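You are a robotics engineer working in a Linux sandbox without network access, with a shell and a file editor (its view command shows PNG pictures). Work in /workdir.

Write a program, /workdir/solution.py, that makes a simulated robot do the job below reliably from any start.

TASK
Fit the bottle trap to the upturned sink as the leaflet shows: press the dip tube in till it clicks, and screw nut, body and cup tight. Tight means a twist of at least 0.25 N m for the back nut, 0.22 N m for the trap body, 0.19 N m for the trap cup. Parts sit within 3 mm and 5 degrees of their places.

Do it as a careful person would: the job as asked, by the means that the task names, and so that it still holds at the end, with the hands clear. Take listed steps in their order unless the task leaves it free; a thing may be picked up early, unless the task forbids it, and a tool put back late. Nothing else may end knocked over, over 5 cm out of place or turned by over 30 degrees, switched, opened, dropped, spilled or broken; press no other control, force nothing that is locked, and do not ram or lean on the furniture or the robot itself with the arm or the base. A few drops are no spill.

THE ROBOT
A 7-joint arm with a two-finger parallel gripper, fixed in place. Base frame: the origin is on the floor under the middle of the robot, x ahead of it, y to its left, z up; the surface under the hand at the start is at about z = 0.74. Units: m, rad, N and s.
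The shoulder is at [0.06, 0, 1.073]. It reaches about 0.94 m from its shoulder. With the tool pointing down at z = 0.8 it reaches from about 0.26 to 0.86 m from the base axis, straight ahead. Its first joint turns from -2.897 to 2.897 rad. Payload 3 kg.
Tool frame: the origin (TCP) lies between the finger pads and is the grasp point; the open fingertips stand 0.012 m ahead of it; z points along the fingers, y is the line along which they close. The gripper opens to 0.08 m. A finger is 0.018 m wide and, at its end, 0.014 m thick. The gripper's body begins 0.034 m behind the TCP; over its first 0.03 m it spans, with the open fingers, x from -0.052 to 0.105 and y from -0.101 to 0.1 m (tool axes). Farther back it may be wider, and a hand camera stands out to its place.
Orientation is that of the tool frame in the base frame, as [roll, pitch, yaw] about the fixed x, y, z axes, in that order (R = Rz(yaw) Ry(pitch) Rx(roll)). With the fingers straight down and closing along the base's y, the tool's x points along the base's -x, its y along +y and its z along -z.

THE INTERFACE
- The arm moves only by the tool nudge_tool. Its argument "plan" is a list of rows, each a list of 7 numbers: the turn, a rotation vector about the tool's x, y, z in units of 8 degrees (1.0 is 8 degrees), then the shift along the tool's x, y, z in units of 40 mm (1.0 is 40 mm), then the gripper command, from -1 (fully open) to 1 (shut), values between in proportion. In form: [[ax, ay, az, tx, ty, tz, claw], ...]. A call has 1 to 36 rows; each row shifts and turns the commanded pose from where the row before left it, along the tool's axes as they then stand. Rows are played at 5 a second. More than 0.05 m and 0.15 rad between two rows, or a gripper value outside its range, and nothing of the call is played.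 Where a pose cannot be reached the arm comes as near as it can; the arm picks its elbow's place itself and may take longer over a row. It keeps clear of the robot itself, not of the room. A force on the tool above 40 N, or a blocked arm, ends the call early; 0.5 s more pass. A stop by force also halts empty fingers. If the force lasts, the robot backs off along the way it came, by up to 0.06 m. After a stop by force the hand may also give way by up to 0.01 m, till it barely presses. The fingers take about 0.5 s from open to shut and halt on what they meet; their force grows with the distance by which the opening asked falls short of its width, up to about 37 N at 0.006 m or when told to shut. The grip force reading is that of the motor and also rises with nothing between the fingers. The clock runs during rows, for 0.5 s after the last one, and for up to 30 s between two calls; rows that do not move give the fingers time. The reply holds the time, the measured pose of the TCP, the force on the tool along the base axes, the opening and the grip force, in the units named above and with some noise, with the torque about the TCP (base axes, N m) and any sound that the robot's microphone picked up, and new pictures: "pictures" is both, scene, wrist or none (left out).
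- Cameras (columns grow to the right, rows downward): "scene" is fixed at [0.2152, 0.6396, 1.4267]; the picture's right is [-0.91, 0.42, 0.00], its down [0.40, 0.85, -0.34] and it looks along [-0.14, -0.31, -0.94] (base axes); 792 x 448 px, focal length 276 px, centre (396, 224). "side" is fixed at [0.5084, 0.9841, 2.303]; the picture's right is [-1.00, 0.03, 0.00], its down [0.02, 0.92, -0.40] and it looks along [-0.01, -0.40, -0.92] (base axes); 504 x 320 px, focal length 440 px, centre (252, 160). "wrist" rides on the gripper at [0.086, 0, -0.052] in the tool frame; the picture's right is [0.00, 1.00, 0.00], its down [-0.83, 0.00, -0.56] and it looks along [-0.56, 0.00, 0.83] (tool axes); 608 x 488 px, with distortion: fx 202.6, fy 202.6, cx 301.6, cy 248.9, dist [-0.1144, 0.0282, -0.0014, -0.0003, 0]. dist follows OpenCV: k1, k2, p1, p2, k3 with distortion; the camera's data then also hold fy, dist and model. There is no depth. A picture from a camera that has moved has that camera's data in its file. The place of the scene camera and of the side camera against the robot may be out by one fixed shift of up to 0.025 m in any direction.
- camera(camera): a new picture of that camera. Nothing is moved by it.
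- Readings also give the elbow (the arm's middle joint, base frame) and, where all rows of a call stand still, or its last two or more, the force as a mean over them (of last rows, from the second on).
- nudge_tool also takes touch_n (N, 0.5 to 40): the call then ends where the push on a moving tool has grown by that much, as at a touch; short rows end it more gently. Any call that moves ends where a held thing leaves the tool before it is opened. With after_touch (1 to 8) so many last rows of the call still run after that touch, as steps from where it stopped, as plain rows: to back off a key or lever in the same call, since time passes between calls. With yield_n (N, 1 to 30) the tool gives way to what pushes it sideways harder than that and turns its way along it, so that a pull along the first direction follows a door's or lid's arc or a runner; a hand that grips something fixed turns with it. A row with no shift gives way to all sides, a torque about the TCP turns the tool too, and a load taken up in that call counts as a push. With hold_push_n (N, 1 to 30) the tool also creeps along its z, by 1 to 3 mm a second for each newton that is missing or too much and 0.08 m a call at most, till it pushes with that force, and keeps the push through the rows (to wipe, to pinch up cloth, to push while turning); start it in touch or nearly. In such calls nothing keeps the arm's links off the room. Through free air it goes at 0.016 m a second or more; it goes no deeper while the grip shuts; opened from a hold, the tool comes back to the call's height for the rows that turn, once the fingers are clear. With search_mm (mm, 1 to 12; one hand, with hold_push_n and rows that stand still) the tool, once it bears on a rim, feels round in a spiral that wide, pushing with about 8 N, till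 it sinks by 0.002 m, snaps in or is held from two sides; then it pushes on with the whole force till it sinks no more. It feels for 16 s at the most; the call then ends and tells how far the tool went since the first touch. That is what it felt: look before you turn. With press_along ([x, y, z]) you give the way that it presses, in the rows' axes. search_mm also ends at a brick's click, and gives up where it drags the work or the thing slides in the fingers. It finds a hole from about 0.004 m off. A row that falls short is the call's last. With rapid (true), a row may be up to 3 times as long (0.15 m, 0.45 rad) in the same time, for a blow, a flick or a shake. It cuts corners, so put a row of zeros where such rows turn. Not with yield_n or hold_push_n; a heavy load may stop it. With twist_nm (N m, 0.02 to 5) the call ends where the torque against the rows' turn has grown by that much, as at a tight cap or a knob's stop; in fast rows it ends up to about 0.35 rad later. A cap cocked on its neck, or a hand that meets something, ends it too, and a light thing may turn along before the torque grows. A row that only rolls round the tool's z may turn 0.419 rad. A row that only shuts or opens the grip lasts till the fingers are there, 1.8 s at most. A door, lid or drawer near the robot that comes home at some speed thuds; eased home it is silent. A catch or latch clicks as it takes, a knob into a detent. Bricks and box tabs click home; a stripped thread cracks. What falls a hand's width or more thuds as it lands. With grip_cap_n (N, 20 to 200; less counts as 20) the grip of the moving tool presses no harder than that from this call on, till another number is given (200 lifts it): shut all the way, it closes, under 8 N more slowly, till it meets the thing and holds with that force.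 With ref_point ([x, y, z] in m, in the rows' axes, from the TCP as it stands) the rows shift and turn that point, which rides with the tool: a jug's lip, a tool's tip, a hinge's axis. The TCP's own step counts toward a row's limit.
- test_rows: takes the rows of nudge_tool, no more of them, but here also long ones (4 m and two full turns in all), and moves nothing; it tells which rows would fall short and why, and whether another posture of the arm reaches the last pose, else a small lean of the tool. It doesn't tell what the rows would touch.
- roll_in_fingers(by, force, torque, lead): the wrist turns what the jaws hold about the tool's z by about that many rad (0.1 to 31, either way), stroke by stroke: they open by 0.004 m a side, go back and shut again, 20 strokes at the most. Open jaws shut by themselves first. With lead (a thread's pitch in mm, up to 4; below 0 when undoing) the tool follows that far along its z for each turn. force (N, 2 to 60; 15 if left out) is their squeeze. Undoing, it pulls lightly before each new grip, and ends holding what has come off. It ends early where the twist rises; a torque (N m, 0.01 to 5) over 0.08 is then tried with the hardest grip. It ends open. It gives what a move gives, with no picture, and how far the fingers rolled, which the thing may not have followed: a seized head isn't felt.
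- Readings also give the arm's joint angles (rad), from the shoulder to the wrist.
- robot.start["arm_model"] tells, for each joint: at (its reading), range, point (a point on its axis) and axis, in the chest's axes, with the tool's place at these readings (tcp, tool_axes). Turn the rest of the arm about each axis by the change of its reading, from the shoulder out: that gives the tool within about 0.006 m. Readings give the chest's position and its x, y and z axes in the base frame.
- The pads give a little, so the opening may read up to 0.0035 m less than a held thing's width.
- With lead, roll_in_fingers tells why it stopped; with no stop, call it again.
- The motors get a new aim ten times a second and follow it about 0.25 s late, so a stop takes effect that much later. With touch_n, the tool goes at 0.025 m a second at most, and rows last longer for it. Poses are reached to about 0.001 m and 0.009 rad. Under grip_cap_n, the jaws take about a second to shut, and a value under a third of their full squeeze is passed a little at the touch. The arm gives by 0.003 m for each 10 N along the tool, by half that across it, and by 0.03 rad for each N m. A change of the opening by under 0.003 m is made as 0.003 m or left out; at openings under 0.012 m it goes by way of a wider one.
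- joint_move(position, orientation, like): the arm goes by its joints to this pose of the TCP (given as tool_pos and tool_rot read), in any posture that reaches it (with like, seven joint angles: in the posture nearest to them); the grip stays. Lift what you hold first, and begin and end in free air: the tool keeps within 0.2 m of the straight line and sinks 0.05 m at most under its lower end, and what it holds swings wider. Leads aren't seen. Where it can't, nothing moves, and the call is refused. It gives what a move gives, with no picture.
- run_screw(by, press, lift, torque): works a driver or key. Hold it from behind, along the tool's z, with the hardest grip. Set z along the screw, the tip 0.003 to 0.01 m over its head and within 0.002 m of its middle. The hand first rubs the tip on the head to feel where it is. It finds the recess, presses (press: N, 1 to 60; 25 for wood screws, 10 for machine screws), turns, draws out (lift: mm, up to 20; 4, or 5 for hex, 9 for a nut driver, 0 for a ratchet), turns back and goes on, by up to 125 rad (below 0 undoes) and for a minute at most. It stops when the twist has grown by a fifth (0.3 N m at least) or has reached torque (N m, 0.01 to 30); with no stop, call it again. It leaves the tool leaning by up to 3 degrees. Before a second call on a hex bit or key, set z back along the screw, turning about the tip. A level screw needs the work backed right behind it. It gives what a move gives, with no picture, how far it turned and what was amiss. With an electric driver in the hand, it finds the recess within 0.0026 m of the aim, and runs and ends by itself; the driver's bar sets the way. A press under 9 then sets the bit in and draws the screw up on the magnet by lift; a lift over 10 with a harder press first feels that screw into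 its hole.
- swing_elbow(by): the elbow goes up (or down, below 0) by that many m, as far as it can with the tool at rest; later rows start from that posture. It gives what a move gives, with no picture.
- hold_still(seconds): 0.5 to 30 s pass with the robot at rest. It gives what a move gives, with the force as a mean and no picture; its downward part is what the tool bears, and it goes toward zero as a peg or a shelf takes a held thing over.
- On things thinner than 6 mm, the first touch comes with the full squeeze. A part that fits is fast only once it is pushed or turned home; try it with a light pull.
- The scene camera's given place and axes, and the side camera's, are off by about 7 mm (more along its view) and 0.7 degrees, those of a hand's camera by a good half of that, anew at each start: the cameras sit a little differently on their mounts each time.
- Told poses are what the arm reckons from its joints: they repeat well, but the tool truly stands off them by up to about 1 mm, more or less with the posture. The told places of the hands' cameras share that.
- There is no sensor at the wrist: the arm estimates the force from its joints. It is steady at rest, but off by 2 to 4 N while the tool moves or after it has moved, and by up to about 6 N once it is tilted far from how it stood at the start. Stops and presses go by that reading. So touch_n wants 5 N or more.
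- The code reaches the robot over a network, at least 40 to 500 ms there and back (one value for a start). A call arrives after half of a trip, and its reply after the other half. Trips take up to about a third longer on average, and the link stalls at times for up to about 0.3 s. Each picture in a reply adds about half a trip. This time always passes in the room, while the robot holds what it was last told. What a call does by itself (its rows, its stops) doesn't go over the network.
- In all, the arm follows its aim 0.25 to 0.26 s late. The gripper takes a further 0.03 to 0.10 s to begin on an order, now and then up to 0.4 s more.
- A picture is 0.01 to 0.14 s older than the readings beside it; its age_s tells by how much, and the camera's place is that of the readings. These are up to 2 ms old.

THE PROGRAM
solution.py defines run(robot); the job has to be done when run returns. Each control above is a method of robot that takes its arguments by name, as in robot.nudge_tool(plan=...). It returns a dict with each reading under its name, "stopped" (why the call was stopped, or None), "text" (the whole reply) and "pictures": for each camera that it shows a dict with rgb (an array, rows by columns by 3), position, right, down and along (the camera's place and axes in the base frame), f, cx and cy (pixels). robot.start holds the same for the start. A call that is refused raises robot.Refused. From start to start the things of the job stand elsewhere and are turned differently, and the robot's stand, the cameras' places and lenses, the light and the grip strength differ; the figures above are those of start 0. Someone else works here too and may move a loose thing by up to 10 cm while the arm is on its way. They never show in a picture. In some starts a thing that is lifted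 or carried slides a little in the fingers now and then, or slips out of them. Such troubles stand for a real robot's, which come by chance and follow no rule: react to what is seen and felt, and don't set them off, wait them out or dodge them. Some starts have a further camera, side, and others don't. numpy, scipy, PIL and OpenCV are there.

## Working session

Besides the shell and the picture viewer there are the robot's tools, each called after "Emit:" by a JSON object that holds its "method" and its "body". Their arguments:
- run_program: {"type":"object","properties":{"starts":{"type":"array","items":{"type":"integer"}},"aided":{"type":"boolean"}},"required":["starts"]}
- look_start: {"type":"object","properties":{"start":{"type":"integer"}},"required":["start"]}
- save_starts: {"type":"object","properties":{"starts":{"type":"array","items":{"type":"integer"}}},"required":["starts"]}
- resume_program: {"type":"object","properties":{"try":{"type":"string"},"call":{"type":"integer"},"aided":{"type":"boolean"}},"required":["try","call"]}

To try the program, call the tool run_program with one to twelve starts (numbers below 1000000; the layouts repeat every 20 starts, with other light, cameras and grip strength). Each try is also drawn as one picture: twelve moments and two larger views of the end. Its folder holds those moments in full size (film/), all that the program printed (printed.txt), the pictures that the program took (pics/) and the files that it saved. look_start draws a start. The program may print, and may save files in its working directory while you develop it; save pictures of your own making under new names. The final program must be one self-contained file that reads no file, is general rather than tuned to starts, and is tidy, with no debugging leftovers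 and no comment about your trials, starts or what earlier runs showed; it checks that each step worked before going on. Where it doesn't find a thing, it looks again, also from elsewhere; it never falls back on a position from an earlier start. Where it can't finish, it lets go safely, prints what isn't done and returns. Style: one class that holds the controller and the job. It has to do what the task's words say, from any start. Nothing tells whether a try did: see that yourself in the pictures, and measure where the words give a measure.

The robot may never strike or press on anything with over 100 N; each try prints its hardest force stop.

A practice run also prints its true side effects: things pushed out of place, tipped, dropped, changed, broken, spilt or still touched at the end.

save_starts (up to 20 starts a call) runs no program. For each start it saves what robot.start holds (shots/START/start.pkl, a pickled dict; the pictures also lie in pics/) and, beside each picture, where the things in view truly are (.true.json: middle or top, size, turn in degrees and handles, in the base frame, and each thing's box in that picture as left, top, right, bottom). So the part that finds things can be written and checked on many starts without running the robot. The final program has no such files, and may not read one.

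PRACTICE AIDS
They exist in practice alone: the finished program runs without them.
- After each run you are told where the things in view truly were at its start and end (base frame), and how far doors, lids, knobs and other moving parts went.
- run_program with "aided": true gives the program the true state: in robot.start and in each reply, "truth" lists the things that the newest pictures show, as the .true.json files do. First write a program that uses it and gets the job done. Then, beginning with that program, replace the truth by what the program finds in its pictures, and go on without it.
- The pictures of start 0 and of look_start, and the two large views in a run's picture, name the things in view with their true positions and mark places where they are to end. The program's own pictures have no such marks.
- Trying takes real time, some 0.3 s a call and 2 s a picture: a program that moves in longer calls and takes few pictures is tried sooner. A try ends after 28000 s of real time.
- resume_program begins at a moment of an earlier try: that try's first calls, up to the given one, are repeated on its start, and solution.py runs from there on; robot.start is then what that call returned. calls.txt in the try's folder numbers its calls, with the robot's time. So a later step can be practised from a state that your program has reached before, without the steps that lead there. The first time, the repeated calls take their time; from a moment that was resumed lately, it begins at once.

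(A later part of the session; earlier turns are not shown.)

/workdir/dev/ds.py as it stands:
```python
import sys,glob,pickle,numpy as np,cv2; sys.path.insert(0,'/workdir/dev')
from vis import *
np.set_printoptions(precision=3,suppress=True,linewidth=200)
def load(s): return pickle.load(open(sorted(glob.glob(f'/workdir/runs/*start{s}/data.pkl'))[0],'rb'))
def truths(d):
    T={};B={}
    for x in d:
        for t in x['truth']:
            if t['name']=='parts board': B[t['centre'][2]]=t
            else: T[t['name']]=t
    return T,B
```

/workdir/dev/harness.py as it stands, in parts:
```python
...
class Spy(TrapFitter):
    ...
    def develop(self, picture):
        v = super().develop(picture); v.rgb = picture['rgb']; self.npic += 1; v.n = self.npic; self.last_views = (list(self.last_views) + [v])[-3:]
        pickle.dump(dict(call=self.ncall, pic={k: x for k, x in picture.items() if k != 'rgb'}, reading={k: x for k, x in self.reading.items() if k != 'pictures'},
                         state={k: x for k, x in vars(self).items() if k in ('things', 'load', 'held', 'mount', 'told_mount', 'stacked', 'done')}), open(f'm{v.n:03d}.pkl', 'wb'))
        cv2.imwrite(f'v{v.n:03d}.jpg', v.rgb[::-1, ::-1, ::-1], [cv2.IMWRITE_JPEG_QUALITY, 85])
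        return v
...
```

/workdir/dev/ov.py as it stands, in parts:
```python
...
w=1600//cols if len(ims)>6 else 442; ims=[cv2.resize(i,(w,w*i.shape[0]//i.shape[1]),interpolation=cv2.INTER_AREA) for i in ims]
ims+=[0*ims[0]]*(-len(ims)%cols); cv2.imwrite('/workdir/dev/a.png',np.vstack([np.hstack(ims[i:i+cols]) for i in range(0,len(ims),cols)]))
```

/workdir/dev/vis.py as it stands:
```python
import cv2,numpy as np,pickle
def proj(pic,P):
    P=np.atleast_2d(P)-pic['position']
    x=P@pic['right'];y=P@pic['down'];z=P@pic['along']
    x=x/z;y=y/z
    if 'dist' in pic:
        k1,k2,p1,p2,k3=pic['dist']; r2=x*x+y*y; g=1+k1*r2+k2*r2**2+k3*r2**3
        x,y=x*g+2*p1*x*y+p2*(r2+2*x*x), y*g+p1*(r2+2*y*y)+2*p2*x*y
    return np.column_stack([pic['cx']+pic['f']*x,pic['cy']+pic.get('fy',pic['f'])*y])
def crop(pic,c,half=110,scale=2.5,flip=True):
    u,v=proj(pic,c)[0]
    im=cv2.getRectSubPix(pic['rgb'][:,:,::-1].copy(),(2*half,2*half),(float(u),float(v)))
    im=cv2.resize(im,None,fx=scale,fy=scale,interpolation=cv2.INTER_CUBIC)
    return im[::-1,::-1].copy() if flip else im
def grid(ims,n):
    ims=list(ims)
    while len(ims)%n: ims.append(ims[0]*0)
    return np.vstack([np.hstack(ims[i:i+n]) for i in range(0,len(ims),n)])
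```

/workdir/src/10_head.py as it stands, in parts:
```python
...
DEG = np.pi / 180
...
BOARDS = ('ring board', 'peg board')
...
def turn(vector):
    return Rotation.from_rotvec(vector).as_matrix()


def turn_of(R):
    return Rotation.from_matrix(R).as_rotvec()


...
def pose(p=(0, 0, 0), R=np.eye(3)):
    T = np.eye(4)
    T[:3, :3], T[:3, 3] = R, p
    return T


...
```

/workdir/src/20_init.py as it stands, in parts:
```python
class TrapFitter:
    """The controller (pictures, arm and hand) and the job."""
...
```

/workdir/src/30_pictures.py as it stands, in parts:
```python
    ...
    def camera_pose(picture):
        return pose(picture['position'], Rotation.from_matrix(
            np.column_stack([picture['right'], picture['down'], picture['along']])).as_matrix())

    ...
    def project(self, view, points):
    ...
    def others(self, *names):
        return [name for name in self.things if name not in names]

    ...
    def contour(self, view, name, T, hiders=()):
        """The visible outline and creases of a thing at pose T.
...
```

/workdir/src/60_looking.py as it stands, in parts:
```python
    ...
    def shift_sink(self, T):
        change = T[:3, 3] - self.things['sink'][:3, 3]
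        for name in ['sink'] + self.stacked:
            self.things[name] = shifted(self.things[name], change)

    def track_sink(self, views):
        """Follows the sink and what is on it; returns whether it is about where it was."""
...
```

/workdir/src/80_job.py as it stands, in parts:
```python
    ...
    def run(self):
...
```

```bash
cd /workdir; awk -F'[][ ]' '$2>=272' runs/030_start13/log.txt | sed -e 's/joints allow a turn[^]]*\]//' -e 's/| stops so far[^N]*N//' | cut -c1-230 | awk -F'[][ ]' '($2>=272 && $2<=287) || $2>=345'
```

```text
[272 434s]        . nudge 1  p [442.3 227.6 852.9] F [-0.8  0.4  1.4] tz -0.14 op 50.6 j7 -2.37 mean force: [-0.2, 0.43, 0.59] |   
[272 434s]      < regrip = None  (13s)
[273 436s]      . nudge 35 {'hold_push_n': 14, 'twist_nm': 0.38} p [442.5 227.5 852.5] F [-0.8 -0.7  0.8] tz 0.29 op 50.6 j7 -2.35   | stopped in row 4: the torque grew by the amount asked; the commanded pose is now the measured o
[274 436s]      . nudge 1  p [442.5 227.5 852.5] F [-1.4 -1.   2.4] tz -0.02 op 50.6 j7 -2.35 mean force: [-0.84, -0.7, 1.36] |   
[274 436s]      > tighten nut
[275 438s]        . nudge 4 {'hold_push_n': 18} p [442.6 227.5 852.4] F [-5.6 -4.1 18.1] tz 0.50 op 50.6 j7 -2.33 mean force: [-5.52, -4.06, 17.79] |   
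[276 439s]        . nudge 4 {'hold_push_n': 18} p [442.8 227.4 852.4] F [-5.4 -4.1 14.6] tz 1.04 op 50.6 j7 -2.32 mean force: [-5.64, -4.37, 16.93] |   
[277 440s]        . nudge 1  p [442.8 227.4 852.4] F [-3.  -2.4  7.5] tz 0.65 op 50.6 j7 -2.32   
[277 440s]      < tighten = True  (6s)
[278 441s]      . nudge 1  p [442.8 227.4 852.4] F [-1.1 -0.1  0. ] tz 0.05 op 68.5 j7 -2.32 mean force: [-1.01, 0.06, 0.03] |   
[279 443s]      . nudge 6  p [442.8 227.6 890.4] F [-0.1  0.5  1.6] tz -0.17 op 68.5 j7 -2.27   
[279 443s]    < screw = True  (24s)
[279 443s]    > inspect nut
[279 443s]      > seen_on_stack nut
[280 444s]        . nudge 2  p [443.1 227.2 920.7] F [-0.8  0.   0.9] tz 0.01 op 68.5 j7 -2.26   
[281 446s]        . joint 0  p [439.4 223.7 959. ] F [-1.4  0.6  0.8] tz -0.14 op 68.5 j7 -0.85 stops so far: 1, the hardest at 79 N 
[282 447s]        . nudge 2  p [439.4 223.9 959.8] F [-0.3  0.9  1. ] tz -0.20 op 68.5 j7 -0.85   
[283 448s]        . nudge 1 {'pictures': 'wrist'} p [439.4 223.9 959.7] F [-0.3  1.   1.1] tz -0.20 op 68.5 j7 -0.85  
[284 452s]        . joint 0  p [438.  229.8 959.8] F [ 0.3 -0.6  0.7] tz -0.11 op 68.5 j7 0.99 stops so far: 1, the hardest at 79 N 
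[285 452s]        . nudge 2  p [438.1 229.7 959.7] F [ 0.2 -0.6  0.7] tz -0.12 op 68.5 j7 0.99   
[286 453s]        . nudge 1 {'pictures': 'wrist'} p [438.1 229.7 959.7] F [ 0.2 -0.6  0.6] tz -0.12 op 68.5 j7 0.99  
[286 453s]        < track_sink [view,view] = True sink at [442.7 228.5 806.9] tilt 0.0 err [ 1.7  0.5 -0.1] true tilt 0 (0s)
[286 453s]      < seen_on_stack = True nut at [442.8 228.5 844.2] tilt 1.8 err [1.8 0.5 0.2] true tilt 0 sink at [442.7 228.5 806.9] tilt 0.0 err [ 1.7  0.5 -0.1] true tilt 0 (10s)
[286 453s]    < inspect = True  (10s)
[286 453s]  < install = None  (296s)
[286 453s]  > install gasket
[286 453s]    > fetch gasket
[286 453s]      > locate gasket
[286 453s]        > confirm_loose gasket [157.  464.6 758. ]
[287 460s]          . joint 0  p [148.3 461.1 892.5] F [-0.1  1.   1.5] tz -0.03 op 68.5 j7 1.01 stops so far: 1, the hardest at 79 N 
[345 538s]      . nudge 2  p [441.5 227.2 893.9] F [0.  0.3 0.6] tz -0.06 op 30.1 j7 -0.19   
[346 539s]        . nudge 5 {'touch_n': 6} p [442.3 228.1 889.2] F [-0.4  0.   0.3] tz 0.09 op 30.1 j7 -0.18   
[346 539s]      < lower 132.000 = 131.934  (2s)
[347 540s]      . nudge 1  p [442.3 228.  889.1] F [-0.4  0.   0.2] tz 0.08 op 30.1 j7 -0.18   
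[348 541s]      . nudge 1  p [442.3 228.  889.6] F [-0.3 -0.3  1.1] tz 0.03 op 48.0 j7 -0.18 mean force: [-0.36, -0.34, 0.64] |   
[349 543s]      . nudge 5  p [441.7 227.3 926.2] F [0.6 0.9 0.8] tz -0.25 op 48.0 j7 -0.18   
[349 543s]    < set_on = None  (28s)
[349 543s]    > inspect gasket
[349 543s]      > seen_on_stack gasket
[350 544s]        . joint 0  p [439.1 224.3 986.1] F [-0.6  2.   1.1] tz -0.10 op 48.0 j7 -0.84 stops so far: 1, the hardest at 79 N 
[351 545s]        . nudge 2  p [438.9 224.3 986.7] F [-0.7  1.4  0.8] tz -0.13 op 48.0 j7 -0.83   
[352 546s]        . nudge 1 {'pictures': 'wrist'} p [438.9 224.2 987. ] F [-1.   1.4  0.8] tz -0.15 op 48.0 j7 -0.83  
[353 549s]        . joint 0  p [438.5 230.3 986. ] F [ 0.2 -0.5  0.8] tz -0.13 op 48.0 j7 0.96 stops so far: 1, the hardest at 79 N 
[354 550s]        . nudge 2  p [437.8 231.7 986.1] F [1.1 1.  0.6] tz -0.04 op 48.0 j7 0.96   
[355 551s]        . nudge 1 {'pictures': 'wrist'} p [437.9 231.7 986.1] F [1.1 1.  0.6] tz -0.06 op 48.0 j7 0.96  
[355 551s]        < track_sink [view,view] = True sink at [442.7 228.3 806.9] tilt 0.0 err [ 1.7  0.3 -0.1] true tilt 0 (0s)
[355 551s]      < seen_on_stack = True gasket at [443.2 228.1 873.6] tilt 1.3 err [ 2.2  1.1 -0.4] true tilt 2 sink at [442.7 228.3 806.9] tilt 0.0 err [ 1.7  0.3 -0.1] true tilt 0 (6s)
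[355 551s]    < inspect = True  (6s)
[355 551s]    > press gasket
[355 551s]      > stand_over 149.095 0.024 0.476
[356 553s]        . nudge 1  p [437.6 231.6 987.2] F [0.7 1.  0.1] tz -0.01 op 24.0 j7 0.96 mean force: [0.79, 1.0, 0.3] |   
[357 555s]        . joint 0  p [442.7 228.9 931. ] F [0.2 1.1 1.1] tz -0.08 op 24.0 j7 0.07 stops so far: 1, the hardest at 79 N 
[358 556s]        . nudge 3  p [442.8 227.8 901. ] F [-0.6  0.5  0.2] tz 0.05 op 24.0 j7 0.06   
[359 556s]        . nudge 1 {'pictures': 'wrist'} p [442.8 227.8 901.2] F [-0.6  0.4  0.2] tz 0.03 op 24.0 j7 0.06  
[359 556s]        < track_sink [view] = True sink at [446.2 229.8 806.9] tilt 0.0 err [ 5.2  1.8 -0.1] true tilt 0 (0s)
[360 558s]        . nudge 2  p [445.8 230.2 901.2] F [-1.2  0.6 -0.1] tz -0.12 op 24.0 j7 0.05   
[361 558s]        . nudge 2  p [446.6 229.  901.3] F [-0.7  0.3  0.4] tz -0.12 op 24.0 j7 0.05   
[362 560s]        . nudge 2  p [445.8 230.1 901.2] F [-0.2  0.5  0.6] tz -0.06 op 24.0 j7 0.06   
[363 560s]        . nudge 2  p [446.8 229.8 900.3] F [-0.4  0.5  1. ] tz -0.03 op 24.0 j7 0.05   
[363 560s]      < stand_over = None  (5s)
[364 564s]      . nudge 21 {'touch_n': 6} p [446.3 230.2 891.4] F [-0.3  0.2  1.2] tz 0.15 op 24.0 j7 0.05   | stopped in row 13: the force on the tool changed by as much as was asked; the commanded pose now lies on the row's line
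[365 567s]      . nudge 14 {'hold_push_n': 15} p [446.6 230.5 890.4] F [-4.2  0.6 14.4] tz 0.13 op 24.0 j7 0.05 mean force: [-3.97, 0.27, 14.07] |   
[366 570s]      . nudge 14 {'hold_push_n': 30} p [446.7 230.5 890.4] F [-9.3 -2.5 31.7] tz 0.11 op 24.0 j7 0.05 mean force: [-8.77, -2.15, 29.52] |   
[367 571s]      . nudge 4  p [446.2 230.4 890.7] F [0.1 1.3 0.1] tz -0.06 op 24.0 j7 0.05   | stopped in row 2: the force on the tool passed its limit at 73 N (the readings are from after the stop); the commanded pose is now the m
[367 571s]    < press = RAISED RuntimeError('stopped in row 2: the force on the tool passed its limit at 73 N (the readings are from after the stop); the commanded pose is now the measured one')  (29s)
[367 571s]    > let_go
[368 572s]      . nudge 1  p [446.9 230.2 890.5] F [-1.2  1.   3.7] tz -0.11 op 38.1 j7 0.05 mean force: [-1.32, 0.88, 3.56] |   
[369 574s]      . nudge 6  p [446.7 230.6 930.7] F [ 0.3  0.6 -0.3] tz -0.25 op 38.1 j7 0.06   
[369 574s]    < let_go = None  (3s)
[369 574s]    > inspect gasket
[369 574s]      > seen_on_stack gasket
[370 576s]        . joint 0  p [441.4 232.  986.2] F [0.2 0.9 0.4] tz -0.12 op 38.1 j7 0.96 stops so far: 2, the hardest at 79 N 
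[371 577s]        . nudge 2  p [442.2 232.  986.2] F [-0.7  0.7  0.5] tz -0.15 op 38.1 j7 0.95   
[372 578s]        . nudge 1 {'pictures': 'wrist'} p [442.2 232.  986.3] F [-0.7  0.8  0.4] tz -0.16 op 38.1 j7 0.95  
[373 581s]        . joint 0  p [442.5 225.8 986.6] F [ 0.2 -1.1  2. ] tz -0.05 op 38.1 j7 -0.83 stops so far: 2, the hardest at 79 N 
[374 582s]        . nudge 2  p [442.6 225.9 986.1] F [ 0.1 -1.2  1.6] tz -0.08 op 38.1 j7 -0.83   
[375 583s]        . nudge 1 {'pictures': 'wrist'} p [442.6 225.9 986.1] F [ 0.1 -1.2  1.7] tz -0.09 op 38.1 j7 -0.83  
[375 583s]        < track_sink [view,view] = True sink at [443.3 228.6 806.9] tilt 0.0 err [ 2.3  0.6 -0.1] true tilt 0 (0s)
[375 583s]      < seen_on_stack = True gasket at [443.9 228.5 872.8] tilt 1.6 err [1.9 0.5 0.8] true tilt 0 sink at [443.3 228.6 806.9] tilt 0.0 err [ 2.3  0.6 -0.1] true tilt 0 (6s)
[375 583s]    < inspect = True  (6s)
[375 583s]    > press gasket
[375 583s]      > stand_over 148.248 0.024 0.476
[376 584s]        . nudge 1  p [443.1 225.8 986.3] F [ 0.5 -0.3  0.9] tz -0.09 op 24.0 j7 -0.83 mean force: [0.41, -0.55, 0.98] |   
[377 586s]        . joint 0  p [442.9 228.4 930.7] F [-0.6  1.1  0.3] tz -0.06 op 24.0 j7 0.05 stops so far: 2, the hardest at 79 N 
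[378 587s]        . nudge 3  p [443.7 228.8 899.5] F [-0.2  1.3  0.5] tz -0.05 op 24.0 j7 0.06   
[379 588s]        . nudge 1 {'pictures': 'wrist'} p [443.6 228.8 899.6] F [-0.3  1.2  0.5] tz -0.04 op 24.0 j7 0.06  
[379 588s]        < track_sink [view] = True sink at [446.  230.1 806.9] tilt 0.0 err [ 5.   2.1 -0.1] true tilt 0 (0s)
[380 589s]        . nudge 2  p [445.9 230.4 900.8] F [ 0.2 -0.2  0.3] tz -0.07 op 24.0 j7 0.06   
[381 590s]        . nudge 2  p [445.8 230.4 899.7] F [ 0.3 -0.2  0.8] tz 0.03 op 24.0 j7 0.07   
[382 591s]        . nudge 2  p [446.8 229.3 900.6] F [-0.2 -0.7  0.7] tz -0.06 op 24.0 j7 0.06   
[383 592s]        . nudge 2  p [446.  230.3 899.7] F [-0.1  0.1  0.7] tz 0.06 op 24.0 j7 0.07   
[383 592s]      < stand_over = None  (5s)
[384 595s]      . nudge 21 {'touch_n': 6} p [445.7 230.7 890.8] F [0.8 0.3 0.5] tz -0.12 op 24.0 j7 0.07   | stopped in row 11: the force on the tool changed by as much as was asked; the commanded pose now lies on the row's line, 
[385 598s]      . nudge 14 {'hold_push_n': 15} p [445.8 230.8 890.5] F [-4.3 -2.7 15. ] tz -0.12 op 24.0 j7 0.07 mean force: [-4.13, -2.63, 14.68] |   
[386 601s]      . nudge 14 {'hold_push_n': 30} p [445.8 230.8 890.5] F [-9.3 -5.8 32.1] tz -0.12 op 24.0 j7 0.07 mean force: [-8.63, -5.33, 29.57] |   
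[387 603s]      . nudge 4  p [445.4 230.4 907.5] F [0.2 0.5 0. ] tz -0.20 op 24.0 j7 0.06   
[387 603s]    < press = True  (27s)
[387 603s]    > inspect gasket
[387 603s]      > seen_on_stack gasket
[388 604s]        . nudge 2  p [445.3 230.4 938.5] F [-0.2  0.4  0. ] tz -0.17 op 24.0 j7 0.05   
[389 606s]        . joint 0  p [441.4 232.5 986.9] F [-0.1 -0.4  1.2] tz -0.07 op 24.0 j7 0.96 stops so far: 2, the hardest at 79 N 
[390 607s]        . nudge 2  p [441.5 232.6 985.7] F [0.3 1.  1.6] tz -0.07 op 24.0 j7 0.96   
[391 607s]        . nudge 1 {'pictures': 'wrist'} p [441.6 232.6 985.8] F [0.2 1.  1.6] tz -0.09 op 24.0 j7 0.96  
[392 611s]        . joint 0  p [442.8 226.4 986.2] F [ 0.5  1.  -0.1] tz -0.11 op 24.0 j7 -0.82 stops so far: 2, the hardest at 79 N 
[393 612s]        . nudge 2  p [442.8 226.2 986.2] F [0.3 1.3 0.1] tz -0.14 op 24.0 j7 -0.82   
[394 612s]        . nudge 1 {'pictures': 'wrist'} p [442.8 226.2 986.1] F [0.3 1.4 0.2] tz -0.17 op 24.0 j7 -0.82  
[394 612s]        < track_sink [view,view] = True sink at [443.2 228.5 806.9] tilt 0.0 err [ 2.2  0.5 -0.1] true tilt 0 (0s)
[394 612s]      < seen_on_stack = True gasket at [444.2 228.5 872.5] tilt 1.8 err [2.2 0.5 0.5] true tilt 0 sink at [443.2 228.5 806.9] tilt 0.0 err [ 2.2  0.5 -0.1] true tilt 0 (6s)
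[394 612s]    < inspect = True  (6s)
[394 612s]  < install = None  (143s)
```

```bash
cd /workdir; ls runs | tr '\n' ' '; echo; grep -rl "passed its limit" runs --include=*.txt | head -40; grep -rh -o "passed its limit at [0-9]* N" runs --include=*.txt | sort | uniq -c; ls runs/030_start13 | grep -v '^[omv][0-9]'; sed -n 360,370p runs/030_start13/calls.txt | cut -c1-400
```

```text
002_start1 003_start11 004_start4 005_start13 006_start13 007_start13 008_start13 009_start13 010_start13 011_start13 012_start13 013_start13 014_start13 015_start13 016_start13 017_start13 018_start13 019_start13 020_start13 021_start13 022_start13 023_start13 024_start13 025_start13 026_start20 026_start23 027_start21 027_start22 027_start24 027_start25 027_start26 027_start27 027_start28 027_start29 027_start30 028_start31 028_start32 028_start33 028_start34 028_start35 028_start36 028_start37 028_start38 028_start39 029_start13 030_start13 
runs/005_start13/printed.txt
runs/030_start13/log.txt
runs/030_start13/printed.txt
runs/023_start13/printed.txt
      2 passed its limit at 40 N
      2 passed its limit at 42 N
      3 passed its limit at 73 N
      4 passed its limit at 79 N
calls.txt
film
film.png
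log.txt
pics
printed.txt
s_gasket_286.pkl
s_nut_117.pkl
s_seal_42.pkl
s_washer_77.pkl
solution.py
360 557.6 s nudge_tool
361 558.5 s nudge_tool
362 559.5 s nudge_tool
363 560.4 s nudge_tool
364 563.6 s nudge_tool
365 566.9 s nudge_tool
366 570.3 s nudge_tool
367 571.2 s nudge_tool
368 572.2 s nudge_tool
369 573.9 s nudge_tool
370 575.9 s joint_move
```

```bash
cd /workdir; cat dev/off.py; cat > dev/t10.py <<'E'
import pickle,glob,numpy as np,sys
sys.path.insert(0,'/workdir')
src=''.join(open(f).read() for f in sorted(glob.glob('/workdir/src/*.py'))); exec(src)
np.set_printoptions(precision=2,suppress=True,linewidth=200)
for f in sorted(glob.glob('runs/030_start13/m*.pkl')):
    m=pickle.load(open(f,'rb')); r=m['reading']
    tool=pose(r['tool_pos'],Rotation.from_euler('xyz',r['tool_rot']).as_matrix())
    vt=TrapFitter.camera_pose(m['pic'])@np.linalg.inv(m['state']['told_mount'])
    d=np.linalg.inv(tool)@vt
    print(f[-8:],m['call'],(vt-tool)[:3,3]*1000,turn_of(d[:3,:3])/DEG,'j7 %.2f'%r['joint angles'][6], m['pic'].get('age_s'))
E
python dev/t10.py
```

```text
import sys,glob,pickle,time; sys.path.insert(0,'/workdir/dev')
from ds import load,truths,grid
exec(''.join(open(f).read() for f in sorted(glob.glob('/workdir/src/[1-8]*.py'))))
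np.set_printoptions(precision=2,suppress=True,linewidth=200)
NAMES={'sink':'upturned steel sink','seal':'rubber seal','washer':'plastic washer','nut':'back nut','gasket':'stepped gasket','body':'trap body','tube':'dip tube','cup':'trap cup','leaflet':'leaflet'}
_sh=build_shapes(); build_shapes=lambda:_sh
def setup(s):
    d=load(s); st=pickle.load(open(f'/workdir/shots/{s%20}/start.pkl','rb'))
    f=TrapFitter(SimpleNamespace(start=st))
    Ms=[np.linalg.inv(pose(x['p'],x['R']))@f.camera_pose(x['pic']) for x in d]
    f.told_mount=pose(np.median([m[:3,3] for m in Ms],0),turn(np.median([turn_of(m[:3,:3]) for m in Ms],0))); f.mount=f.told_mount.copy()
    V={}
    for x in d:
        v=f.develop(x['pic']); v.rgb=x['pic']['rgb']; v.truth={t['name']:t for t in x['truth']}; V.setdefault(x['tag'],[]).append(v)
    return f,V,d
def overlay(f,v,name,T,half=60,scale=3,hiders=(),gamma=0.75,draw=True):
    c=f.project(v,place(T,f.shapes[name].centre)); c=np.round(c)
    im=cv2.getRectSubPix(v.rgb[:,:,::-1].copy(),(2*half+1,2*half+1),(float(c[0]),float(c[1])))
    im=(255*(cv2.resize(im,None,fx=scale,fy=scale,interpolation=cv2.INTER_CUBIC)/255.)**gamma).astype('uint8')
    p,t,o,_=f.contour(v,name,T,hiders)
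    for q,oo in zip((f.project(v,p)-c+half+0.5)*scale-0.5,o):
        if draw: cv2.circle(im,(int(q[0]*16),int(q[1]*16)),14,(0,255,0) if oo else (0,255,255),-1,cv2.LINE_AA,4)
    return im[::-1,::-1].copy()
m001.pkl 3 [ 0.72 -1.3   0.42] [0.02 0.01 0.03] j7 0.10 0.038
m002.pkl 6 [ 0.72 -0.75  0.15] [ 0.09 -0.08  0.02] j7 0.09 0.018
m003.pkl 9 [-0.56  0.32  0.22] [-0.08 -0.01  0.05] j7 0.00 0.043
m004.pkl 12 [ 0.18 -0.49  0.24] [-0.   -0.01  0.01] j7 0.07 0.029
m005.pkl 15 [ 0.29 -0.6  -0.45] [ 0.01 -0.    0.02] j7 -0.89 0.024
m006.pkl 18 [ 1.91 -1.01  0.22] [ 0.1   0.13 -0.03] j7 -1.52 0.047
m007.pkl 21 [2.61 0.91 0.09] [-0.07  0.06 -0.02] j7 -2.65 0.05
m008.pkl 24 [ 0.08 -0.63  0.22] [ 0.01 -0.11  0.05] j7 0.06 0.016
m009.pkl 27 [0.1  1.4  0.19] [-0.13 -0.05 -0.02] j7 1.68 0.028
m010.pkl 30 [0.83 1.96 0.67] [-0.11  0.09  0.02] j7 1.30 0.041
m011.pkl 33 [-0.04  1.02  0.04] [-0.05  0.01  0.04] j7 0.72 0.027
m012.pkl 36 [ 0.34 -0.97  0.04] [ 0.01 -0.08  0.05] j7 -0.72 0.032
m013.pkl 39 [ 1.81 -0.85  0.18] [0.02 0.06 0.01] j7 -0.63 0.032
m014.pkl 42 [-0.3  -0.39  0.41] [ 0.01 -0.03  0.05] j7 0.86 0.041
m015.pkl 45 [-0.16 -0.53  0.09] [ 0.01 -0.09 -0.01] j7 0.98 0.035
m016.pkl 48 [ 1.75 -0.93  0.07] [ 0.03  0.05 -0.05] j7 -0.69 0.021
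m017.pkl 52 [ 2.4  -0.36  0.34] [0.03 0.13 0.  ] j7 -1.22 0.035
m018.pkl 57 [ 2.38 -0.32 -0.2 ] [-0.01  0.05  0.01] j7 -1.22 0.02
m019.pkl 61 [ 0.15 -0.63  0.37] [-0.05 -0.01  0.04] j7 -0.08 0.031
m020.pkl 66 [ 0.16 -0.97  0.24] [ 0.07 -0.05 -0.  ] j7 -0.11 0.022
m021.pkl 74 [ 0.98 -1.1   0.  ] [ 0.04 -0.03  0.05] j7 -0.89 0.045
m022.pkl 77 [-0.07  0.61  0.04] [ 0.   -0.05  0.01] j7 1.00 0.043
m023.pkl 80 [-0.04 -0.81  0.2 ] [ 0.06 -0.07 -0.01] j7 0.94 0.035
m024.pkl 83 [ 1.97 -0.71  0.05] [0.03 0.07 0.02] j7 -0.68 0.046
m025.pkl 87 [ 0.15 -0.59  0.12] [-0.02 -0.04  0.07] j7 0.69 0.039
m026.pkl 92 [ 0.35 -0.7   0.21] [-0.03 -0.04  0.07] j7 0.70 0.024
m027.pkl 96 [ 0.46 -0.56  0.44] [ 0.04 -0.02  0.08] j7 -0.13 0.035
m028.pkl 101 [ 0.45 -0.69  0.2 ] [ 0.05 -0.01  0.09] j7 -0.14 0.046
m029.pkl 114 [ 0.97 -0.9  -0.05] [ 0.06 -0.05 -0.  ] j7 -0.88 0.018
m030.pkl 117 [-0.32  0.49 -0.02] [-0.07  0.03 -0.01] j7 1.03 0.023
m031.pkl 120 [-0.29 -0.18 -0.01] [-0.06 -0.08  0.06] j7 0.91 0.02
m032.pkl 123 [ 1.6  -1.31 -0.24] [0.09 0.03 0.02] j7 -0.69 0.038
m033.pkl 127 [ 0.73 -0.91  0.06] [ 0.11 -0.    0.03] j7 0.07 0.042
m034.pkl 132 [ 0.57 -1.06  0.09] [ 0.11  0.03 -0.03] j7 0.08 0.027
m035.pkl 136 [ 2.58  0.2  -0.16] [-0.02  0.09  0.03] j7 -2.45 0.032
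m036.pkl 141 [2.67 0.42 0.23] [-0.01  0.13  0.02] j7 -2.47 0.017
m037.pkl 146 [ 2.68  0.18 -0.25] [0.05 0.13 0.02] j7 -2.44 0.038
m038.pkl 151 [2.49 0.38 0.01] [0.03 0.1  0.02] j7 -2.46 0.03
m039.pkl 156 [ 2.71  0.35 -0.03] [0.03 0.17 0.02] j7 -2.47 0.042
m040.pkl 253 [ 0.72 -0.78 -0.02] [0.06 0.01 0.06] j7 -0.86 0.022
m041.pkl 256 [-0.34  0.54  0.19] [-0.04 -0.03 -0.03] j7 0.99 0.047
m042.pkl 260 [ 2.73  0.51 -0.04] [-0.02  0.14  0.04] j7 -2.53 0.024
m043.pkl 283 [ 0.91 -0.97  0.12] [0.05 0.03 0.06] j7 -0.85 0.042
m044.pkl 286 [-0.12  0.78 -0.33] [-0.04 -0.06  0.02] j7 0.99 0.03
m045.pkl 289 [ 0.25 -0.34 -0.1 ] [ 0.08 -0.05  0.1 ] j7 0.98 0.035
m046.pkl 292 [ 1.92 -1.15 -0.04] [0.05 0.09 0.02] j7 -0.68 0.027
m047.pkl 296 [ 1.13 -1.06  0.2 ] [ 0.1  -0.02 -0.  ] j7 0.27 0.02
m048.pkl 301 [ 0.19 -0.61  0.22] [ 0.05 -0.08  0.03] j7 0.99 0.047
m049.pkl 304 [ 2.16 -0.74 -0.03] [0.07 0.07 0.05] j7 -0.69 0.048
m050.pkl 307 [ 1.96 -0.65  0.39] [0.11 0.07 0.06] j7 -0.64 0.035
m051.pkl 310 [ 0.06 -0.46  0.51] [-0.01 -0.07  0.05] j7 0.87 0.043
m052.pkl 313 [ 0.07 -0.29 -0.04] [ 0.04 -0.06 -0.01] j7 0.99 0.023
m053.pkl 316 [ 1.95 -0.94  0.01] [ 0.07  0.06 -0.05] j7 -0.70 0.025
m054.pkl 320 [ 0.28 -0.82  0.33] [ 0.03 -0.1  -0.01] j7 0.39 0.038
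m055.pkl 325 [ 0.5  -0.85  0.35] [ 0.02 -0.05  0.01] j7 0.39 0.046
m056.pkl 329 [ 0.01 -0.45  0.25] [ 0.   -0.02 -0.  ] j7 -0.17 0.02
m057.pkl 334 [ 0.15 -0.4   0.42] [ 0.07 -0.03 -0.03] j7 -0.19 0.022
m058.pkl 339 [ 0.15 -0.9   0.53] [ 0.06 -0.04 -0.03] j7 -0.18 0.019
m059.pkl 341 [ 0.16 -0.56  0.2 ] [-0.01 -0.05 -0.01] j7 -0.19 0.023
m060.pkl 352 [ 1.06 -0.83 -0.02] [0.02 0.03 0.01] j7 -0.83 0.041
m061.pkl 355 [-0.61  0.16 -0.08] [-0.06 -0.04 -0.02] j7 0.96 0.019
m062.pkl 359 [-0.1  -0.49  0.03] [ 0.09 -0.07  0.04] j7 0.06 0.036
m063.pkl 372 [ 0.1   0.67 -0.11] [-0.03 -0.03  0.01] j7 0.95 0.031
m064.pkl 375 [ 0.91 -0.8   0.01] [ 0.01  0.02 -0.02] j7 -0.83 0.043
m065.pkl 379 [ 0.09 -0.36  0.44] [ 0.06 -0.05 -0.01] j7 0.06 0.034
m066.pkl 391 [-0.06  0.33 -0.07] [-0.03  0.02  0.01] j7 0.96 0.017
m067.pkl 394 [ 0.9  -1.   -0.04] [ 0.06 -0.   -0.01] j7 -0.82 0.025
```

```bash
cd /workdir; cat dev/ds.py; cat > dev/t11.py <<'E'
exec(open('/workdir/dev/off.py').read())
def analyse(tag,Ts,Cs):
    A=np.concatenate([np.hstack([T[:3,:3],np.eye(3)]) for T in Ts]); b=np.concatenate([(C-T)[:3,3] for T,C in zip(Ts,Cs)])
    x=np.linalg.lstsq(A,b,rcond=None)[0]; res=(b-A@x).reshape(-1,3)
    # rotation: C = W T M
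    M0=turn(np.median([turn_of(T[:3,:3].T@C[:3,:3]) for T,C in zip(Ts,Cs)],0))
    br=np.concatenate([turn_of(C[:3,:3]@M0.T@T[:3,:3].T) for T,C in zip(Ts,Cs)])
    xr=np.linalg.lstsq(A,br,rcond=None)[0]; rr=(br-A@xr).reshape(-1,3)
    print(tag,len(Ts),'M',x[:3]*1e3,'c',x[3:]*1e3,'res',res.std(0)*1e3,'| W',xr[3:]/DEG,'res',rr.std(0)/DEG)
Ts,Cs=[],[]
for f in sorted(glob.glob('runs/030_start13/m*.pkl')):
    m=pickle.load(open(f,'rb')); r=m['reading']
    Ts.append(pose(r['tool_pos'],Rotation.from_euler('xyz',r['tool_rot']).as_matrix())); Cs.append(TrapFitter.camera_pose(m['pic']))
analyse('030',Ts,Cs); print(m['pic']); print(r['text'])
for s in range(20,40):
    d=load(s); analyse(s,[pose(x['p'],x['R']) for x in d],[TrapFitter.camera_pose(x['pic']) for x in d])
E
python dev/t11.py
```

```text
import sys,glob,pickle,numpy as np,cv2; sys.path.insert(0,'/workdir/dev')
from vis import *
np.set_printoptions(precision=3,suppress=True,linewidth=200)
def load(s): return pickle.load(open(sorted(glob.glob(f'/workdir/runs/*start{s}/data.pkl'))[0],'rb'))
def truths(d):
    T={};B={}
    for x in d:
        for t in x['truth']:
            if t['name']=='parts board': B[t['centre'][2]]=t
            else: T[t['name']]=t
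    return T,B
030 67 M [ 86.43   0.03 -51.9 ] c [1.12 0.4  0.48] res [0.14 0.16 0.17] | W [ 0.01 -0.09 -0.01] res [0.03 0.04 0.03]
{'position': array([0.41, 0.14, 1.02]), 'right': array([-0.92,  0.39, -0.  ]), 'down': array([0.27, 0.64, 0.72]), 'along': array([ 0.28,  0.66, -0.7 ]), 'f': 202.6, 'cx': 301.6, 'cy': 248.9, 'fy': 202.6, 'dist': array([-0.11,  0.03, -0.  , -0.  ,  0.  ]), 'model': 'radial', 'age_s': 0.025}
clock: 612.4
tool_pos: [0.4428, 0.2262, 0.9861]
tool_rot: [-3.14, 0.201, -1.967]
wrist_force: [0.3, 1.4, 0.2]
mean force: [0.29, 1.28, 0.14]
ft_torque: [-0.2, 0.16, -0.17]
opening: 0.024
grip_force: 0.1
joint angles: [0.546, -0.248, -0.035, 2.634, 0.199, 0.606, -0.82]
elbow: [0.0629, -0.0009, 1.4001]
joints allow a turn about the tool's z of: [3.491, -2.967]
chest position: [0.0001, -0.0001, 1.073]
chest axes: [[1.0, 0.0, 0.0], [0.0, 1.0, 0.0], [0.0, 0.0, 1.0]]
stops so far: 2, the hardest at 79 N
20 29 M [ 86.41   0.08 -52.77] c [-0.23 -1.28 -0.61] res [0.28 0.32 0.42] | W [-0.05  0.01 -0.03] res [0.07 0.07 0.11]
21 30 M [ 86.37   0.04 -52.18] c [ 0.47 -1.09  0.07] res [0.19 0.28 0.27] | W [-0.03  0.02  0.05] res [0.05 0.04 0.08]
22 30 M [ 86.41   0.1  -51.94] c [1.12 0.23 0.38] res [0.26 0.26 0.31] | W [0.01 0.01 0.  ] res [0.07 0.04 0.17]
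23 29 M [ 86.35   0.01 -52.74] c [ 0.25 -0.98 -0.49] res [0.3  0.27 0.18] | W [-0.06  0.02 -0.04] res [0.05 0.04 0.1 ]
24 30 M [ 86.47   0.03 -51.58] c [-0.15  0.78  0.67] res [0.3  0.25 0.32] | W [0.05 0.07 0.  ] res [0.08 0.05 0.14]
25 29 M [ 86.45  -0.02 -51.9 ] c [-0.28  0.8   0.32] res [0.26 0.27 0.36] | W [-0.04 -0.04  0.14] res [0.06 0.05 0.13]
26 28 M [ 86.32  -0.02 -52.21] c [-0.85  0.92  0.08] res [0.2  0.2  0.24] | W [-0.01 -0.    0.08] res [0.05 0.03 0.05]
27 30 M [ 86.43  -0.01 -51.69] c [1.02 0.24 0.59] res [0.35 0.29 0.25] | W [0.04 0.   0.06] res [0.07 0.05 0.17]
28 30 M [ 86.44   0.   -51.29] c [-0.74 -1.12  1.11] res [0.31 0.36 0.43] | W [-0.   -0.02  0.09] res [0.07 0.06 0.15]
29 30 M [ 86.39   0.13 -52.49] c [ 0.6  -1.06 -0.28] res [0.31 0.33 0.31] | W [-0.06  0.02  0.12] res [0.06 0.07 0.11]
30 30 M [ 86.43  -0.   -51.39] c [-0.25  0.92  0.86] res [0.28 0.21 0.17] | W [-0.06 -0.07 -0.09] res [0.06 0.04 0.12]
31 30 M [ 86.97   0.02 -51.39] c [1.17 0.33 0.5 ] res [0.16 0.19 0.21] | W [-0.05  0.02  0.01] res [0.04 0.02 0.06]
32 29 M [ 86.35  -0.   -52.07] c [ 0.47 -1.03  0.12] res [0.21 0.21 0.25] | W [0.05 0.02 0.15] res [0.05 0.04 0.07]
33 30 M [ 86.41  -0.06 -52.15] c [0.16 1.34 0.25] res [0.22 0.15 0.19] | W [ 0.02  0.06 -0.03] res [0.04 0.03 0.05]
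34 30 M [ 86.27   0.08 -52.26] c [ 0.7  -0.85  0.02] res [0.21 0.26 0.27] | W [-0.1   0.07  0.11] res [0.05 0.07 0.11]
35 30 M [ 86.44   0.07 -51.69] c [-0.98  0.2   0.5 ] res [0.23 0.25 0.29] | W [0.05 0.08 0.14] res [0.06 0.06 0.11]
36 30 M [ 86.53  -0.1  -52.22] c [-0.27  1.14  0.02] res [0.25 0.35 0.29] | W [-0.06  0.    0.05] res [0.06 0.05 0.1 ]
37 30 M [ 86.46  -0.01 -51.88] c [-0.54 -0.94  0.36] res [0.25 0.3  0.39] | W [0.01 0.06 0.06] res [0.07 0.05 0.14]
38 30 M [ 86.37   0.02 -51.21] c [-1.19 -0.69  1.11] res [0.24 0.3  0.29] | W [-0.01 -0.09  0.21] res [0.11 0.08 0.18]
39 30 M [ 86.36   0.1  -51.99] c [0.88 0.44 0.29] res [0.27 0.28 0.24] | W [ 0.03  0.07 -0.04] res [0.06 0.05 0.13]
```

```bash
cd /workdir; ls runs/030_start13/pics | head -8; cat dev/ed.py; cat >> dev/off.py <<'E'
def replay(run,n):
    """The controller's state and view at picture n of a run."""
    d=glob.glob(f'/workdir/runs/{run:03d}_*')[0] if isinstance(run,int) else '/workdir/runs/'+run
    m=pickle.load(open(f'{d}/m{n:03d}.pkl','rb')); s=int(d.split('start')[-1])
    f=TrapFitter(SimpleNamespace(start=pickle.load(open(f'/workdir/shots/{s%20}/start.pkl','rb'))))
    vars(f).update(m['state']); f.reading=m['reading']; f.opening=f.reading['opening']
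    rgb=cv2.imread(f'{d}/v{n:03d}.jpg')[::-1,::-1,::-1].copy()
    p=glob.glob(f'{d}/pics/{m["call"]+n:03d}_wrist.png')
    if p:
        exact=cv2.imread(p[0])[:,:,::-1].copy()
        if np.abs(exact.astype(int)-rgb).mean()<5: rgb=exact
    v=f.develop({**m['pic'],'rgb':rgb}); v.rgb=rgb; v.n=n; v.call=m['call']
    v.truth={t['name']:t for t in m['reading'].get('truth',[])}
    return f,v
def full(f,v,items,scale=2,gamma=0.75):
    im=(255*(cv2.resize(v.rgb[:,:,::-1].copy(),None,fx=scale,fy=scale,interpolation=cv2.INTER_CUBIC)/255.)**gamma).astype('uint8')
    for name,T,col in items:
        p,t,o,_=f.contour(v,name,T,f.others(name,'leaflet',*BOARDS))
        for q in (f.project(v,p)+0.5)*scale-0.5: cv2.circle(im,(int(q[0]*16),int(q[1]*16)),14,col,-1,cv2.LINE_AA,4)
    return im[::-1,::-1].copy()
E
cat > dev/t12.py <<'E'
exec(open('/workdir/dev/off.py').read())
f,v=replay(30,62)
T0=f.things['sink'].copy(); f.track_sink([v]); print(T0[:3,3]*1e3,f.things['sink'][:3,3]*1e3)
T1=f.things['sink']; f.shift_sink(T0)
cv2.imwrite('dev/a.png',full(f,v,[('sink',T0,(0,255,0)),('sink',T1,(255,0,255))]))
E
python dev/t12.py
```

```text
000_scene.json
000_scene.png
000_side.json
000_side.png
000_wrist.json
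000_wrist.png
003_wrist.json
003_wrist.png
def sub(path,a,b,cnt=1):
    path='/workdir/'+path
    s=open(path).read(); assert a in s,(path,a); open(path,'w').write(s.replace(a,b,cnt))
def swap(path,start,end,new):
    path='/workdir/'+path
    s=open(path).read(); a=s.index(start); b=s.index(end,a+1) if end else len(s); open(path,'w').write(s[:a]+new+s[b:])
[442.71 228.35 740.  ] [446.12 229.78 740.  ]
```

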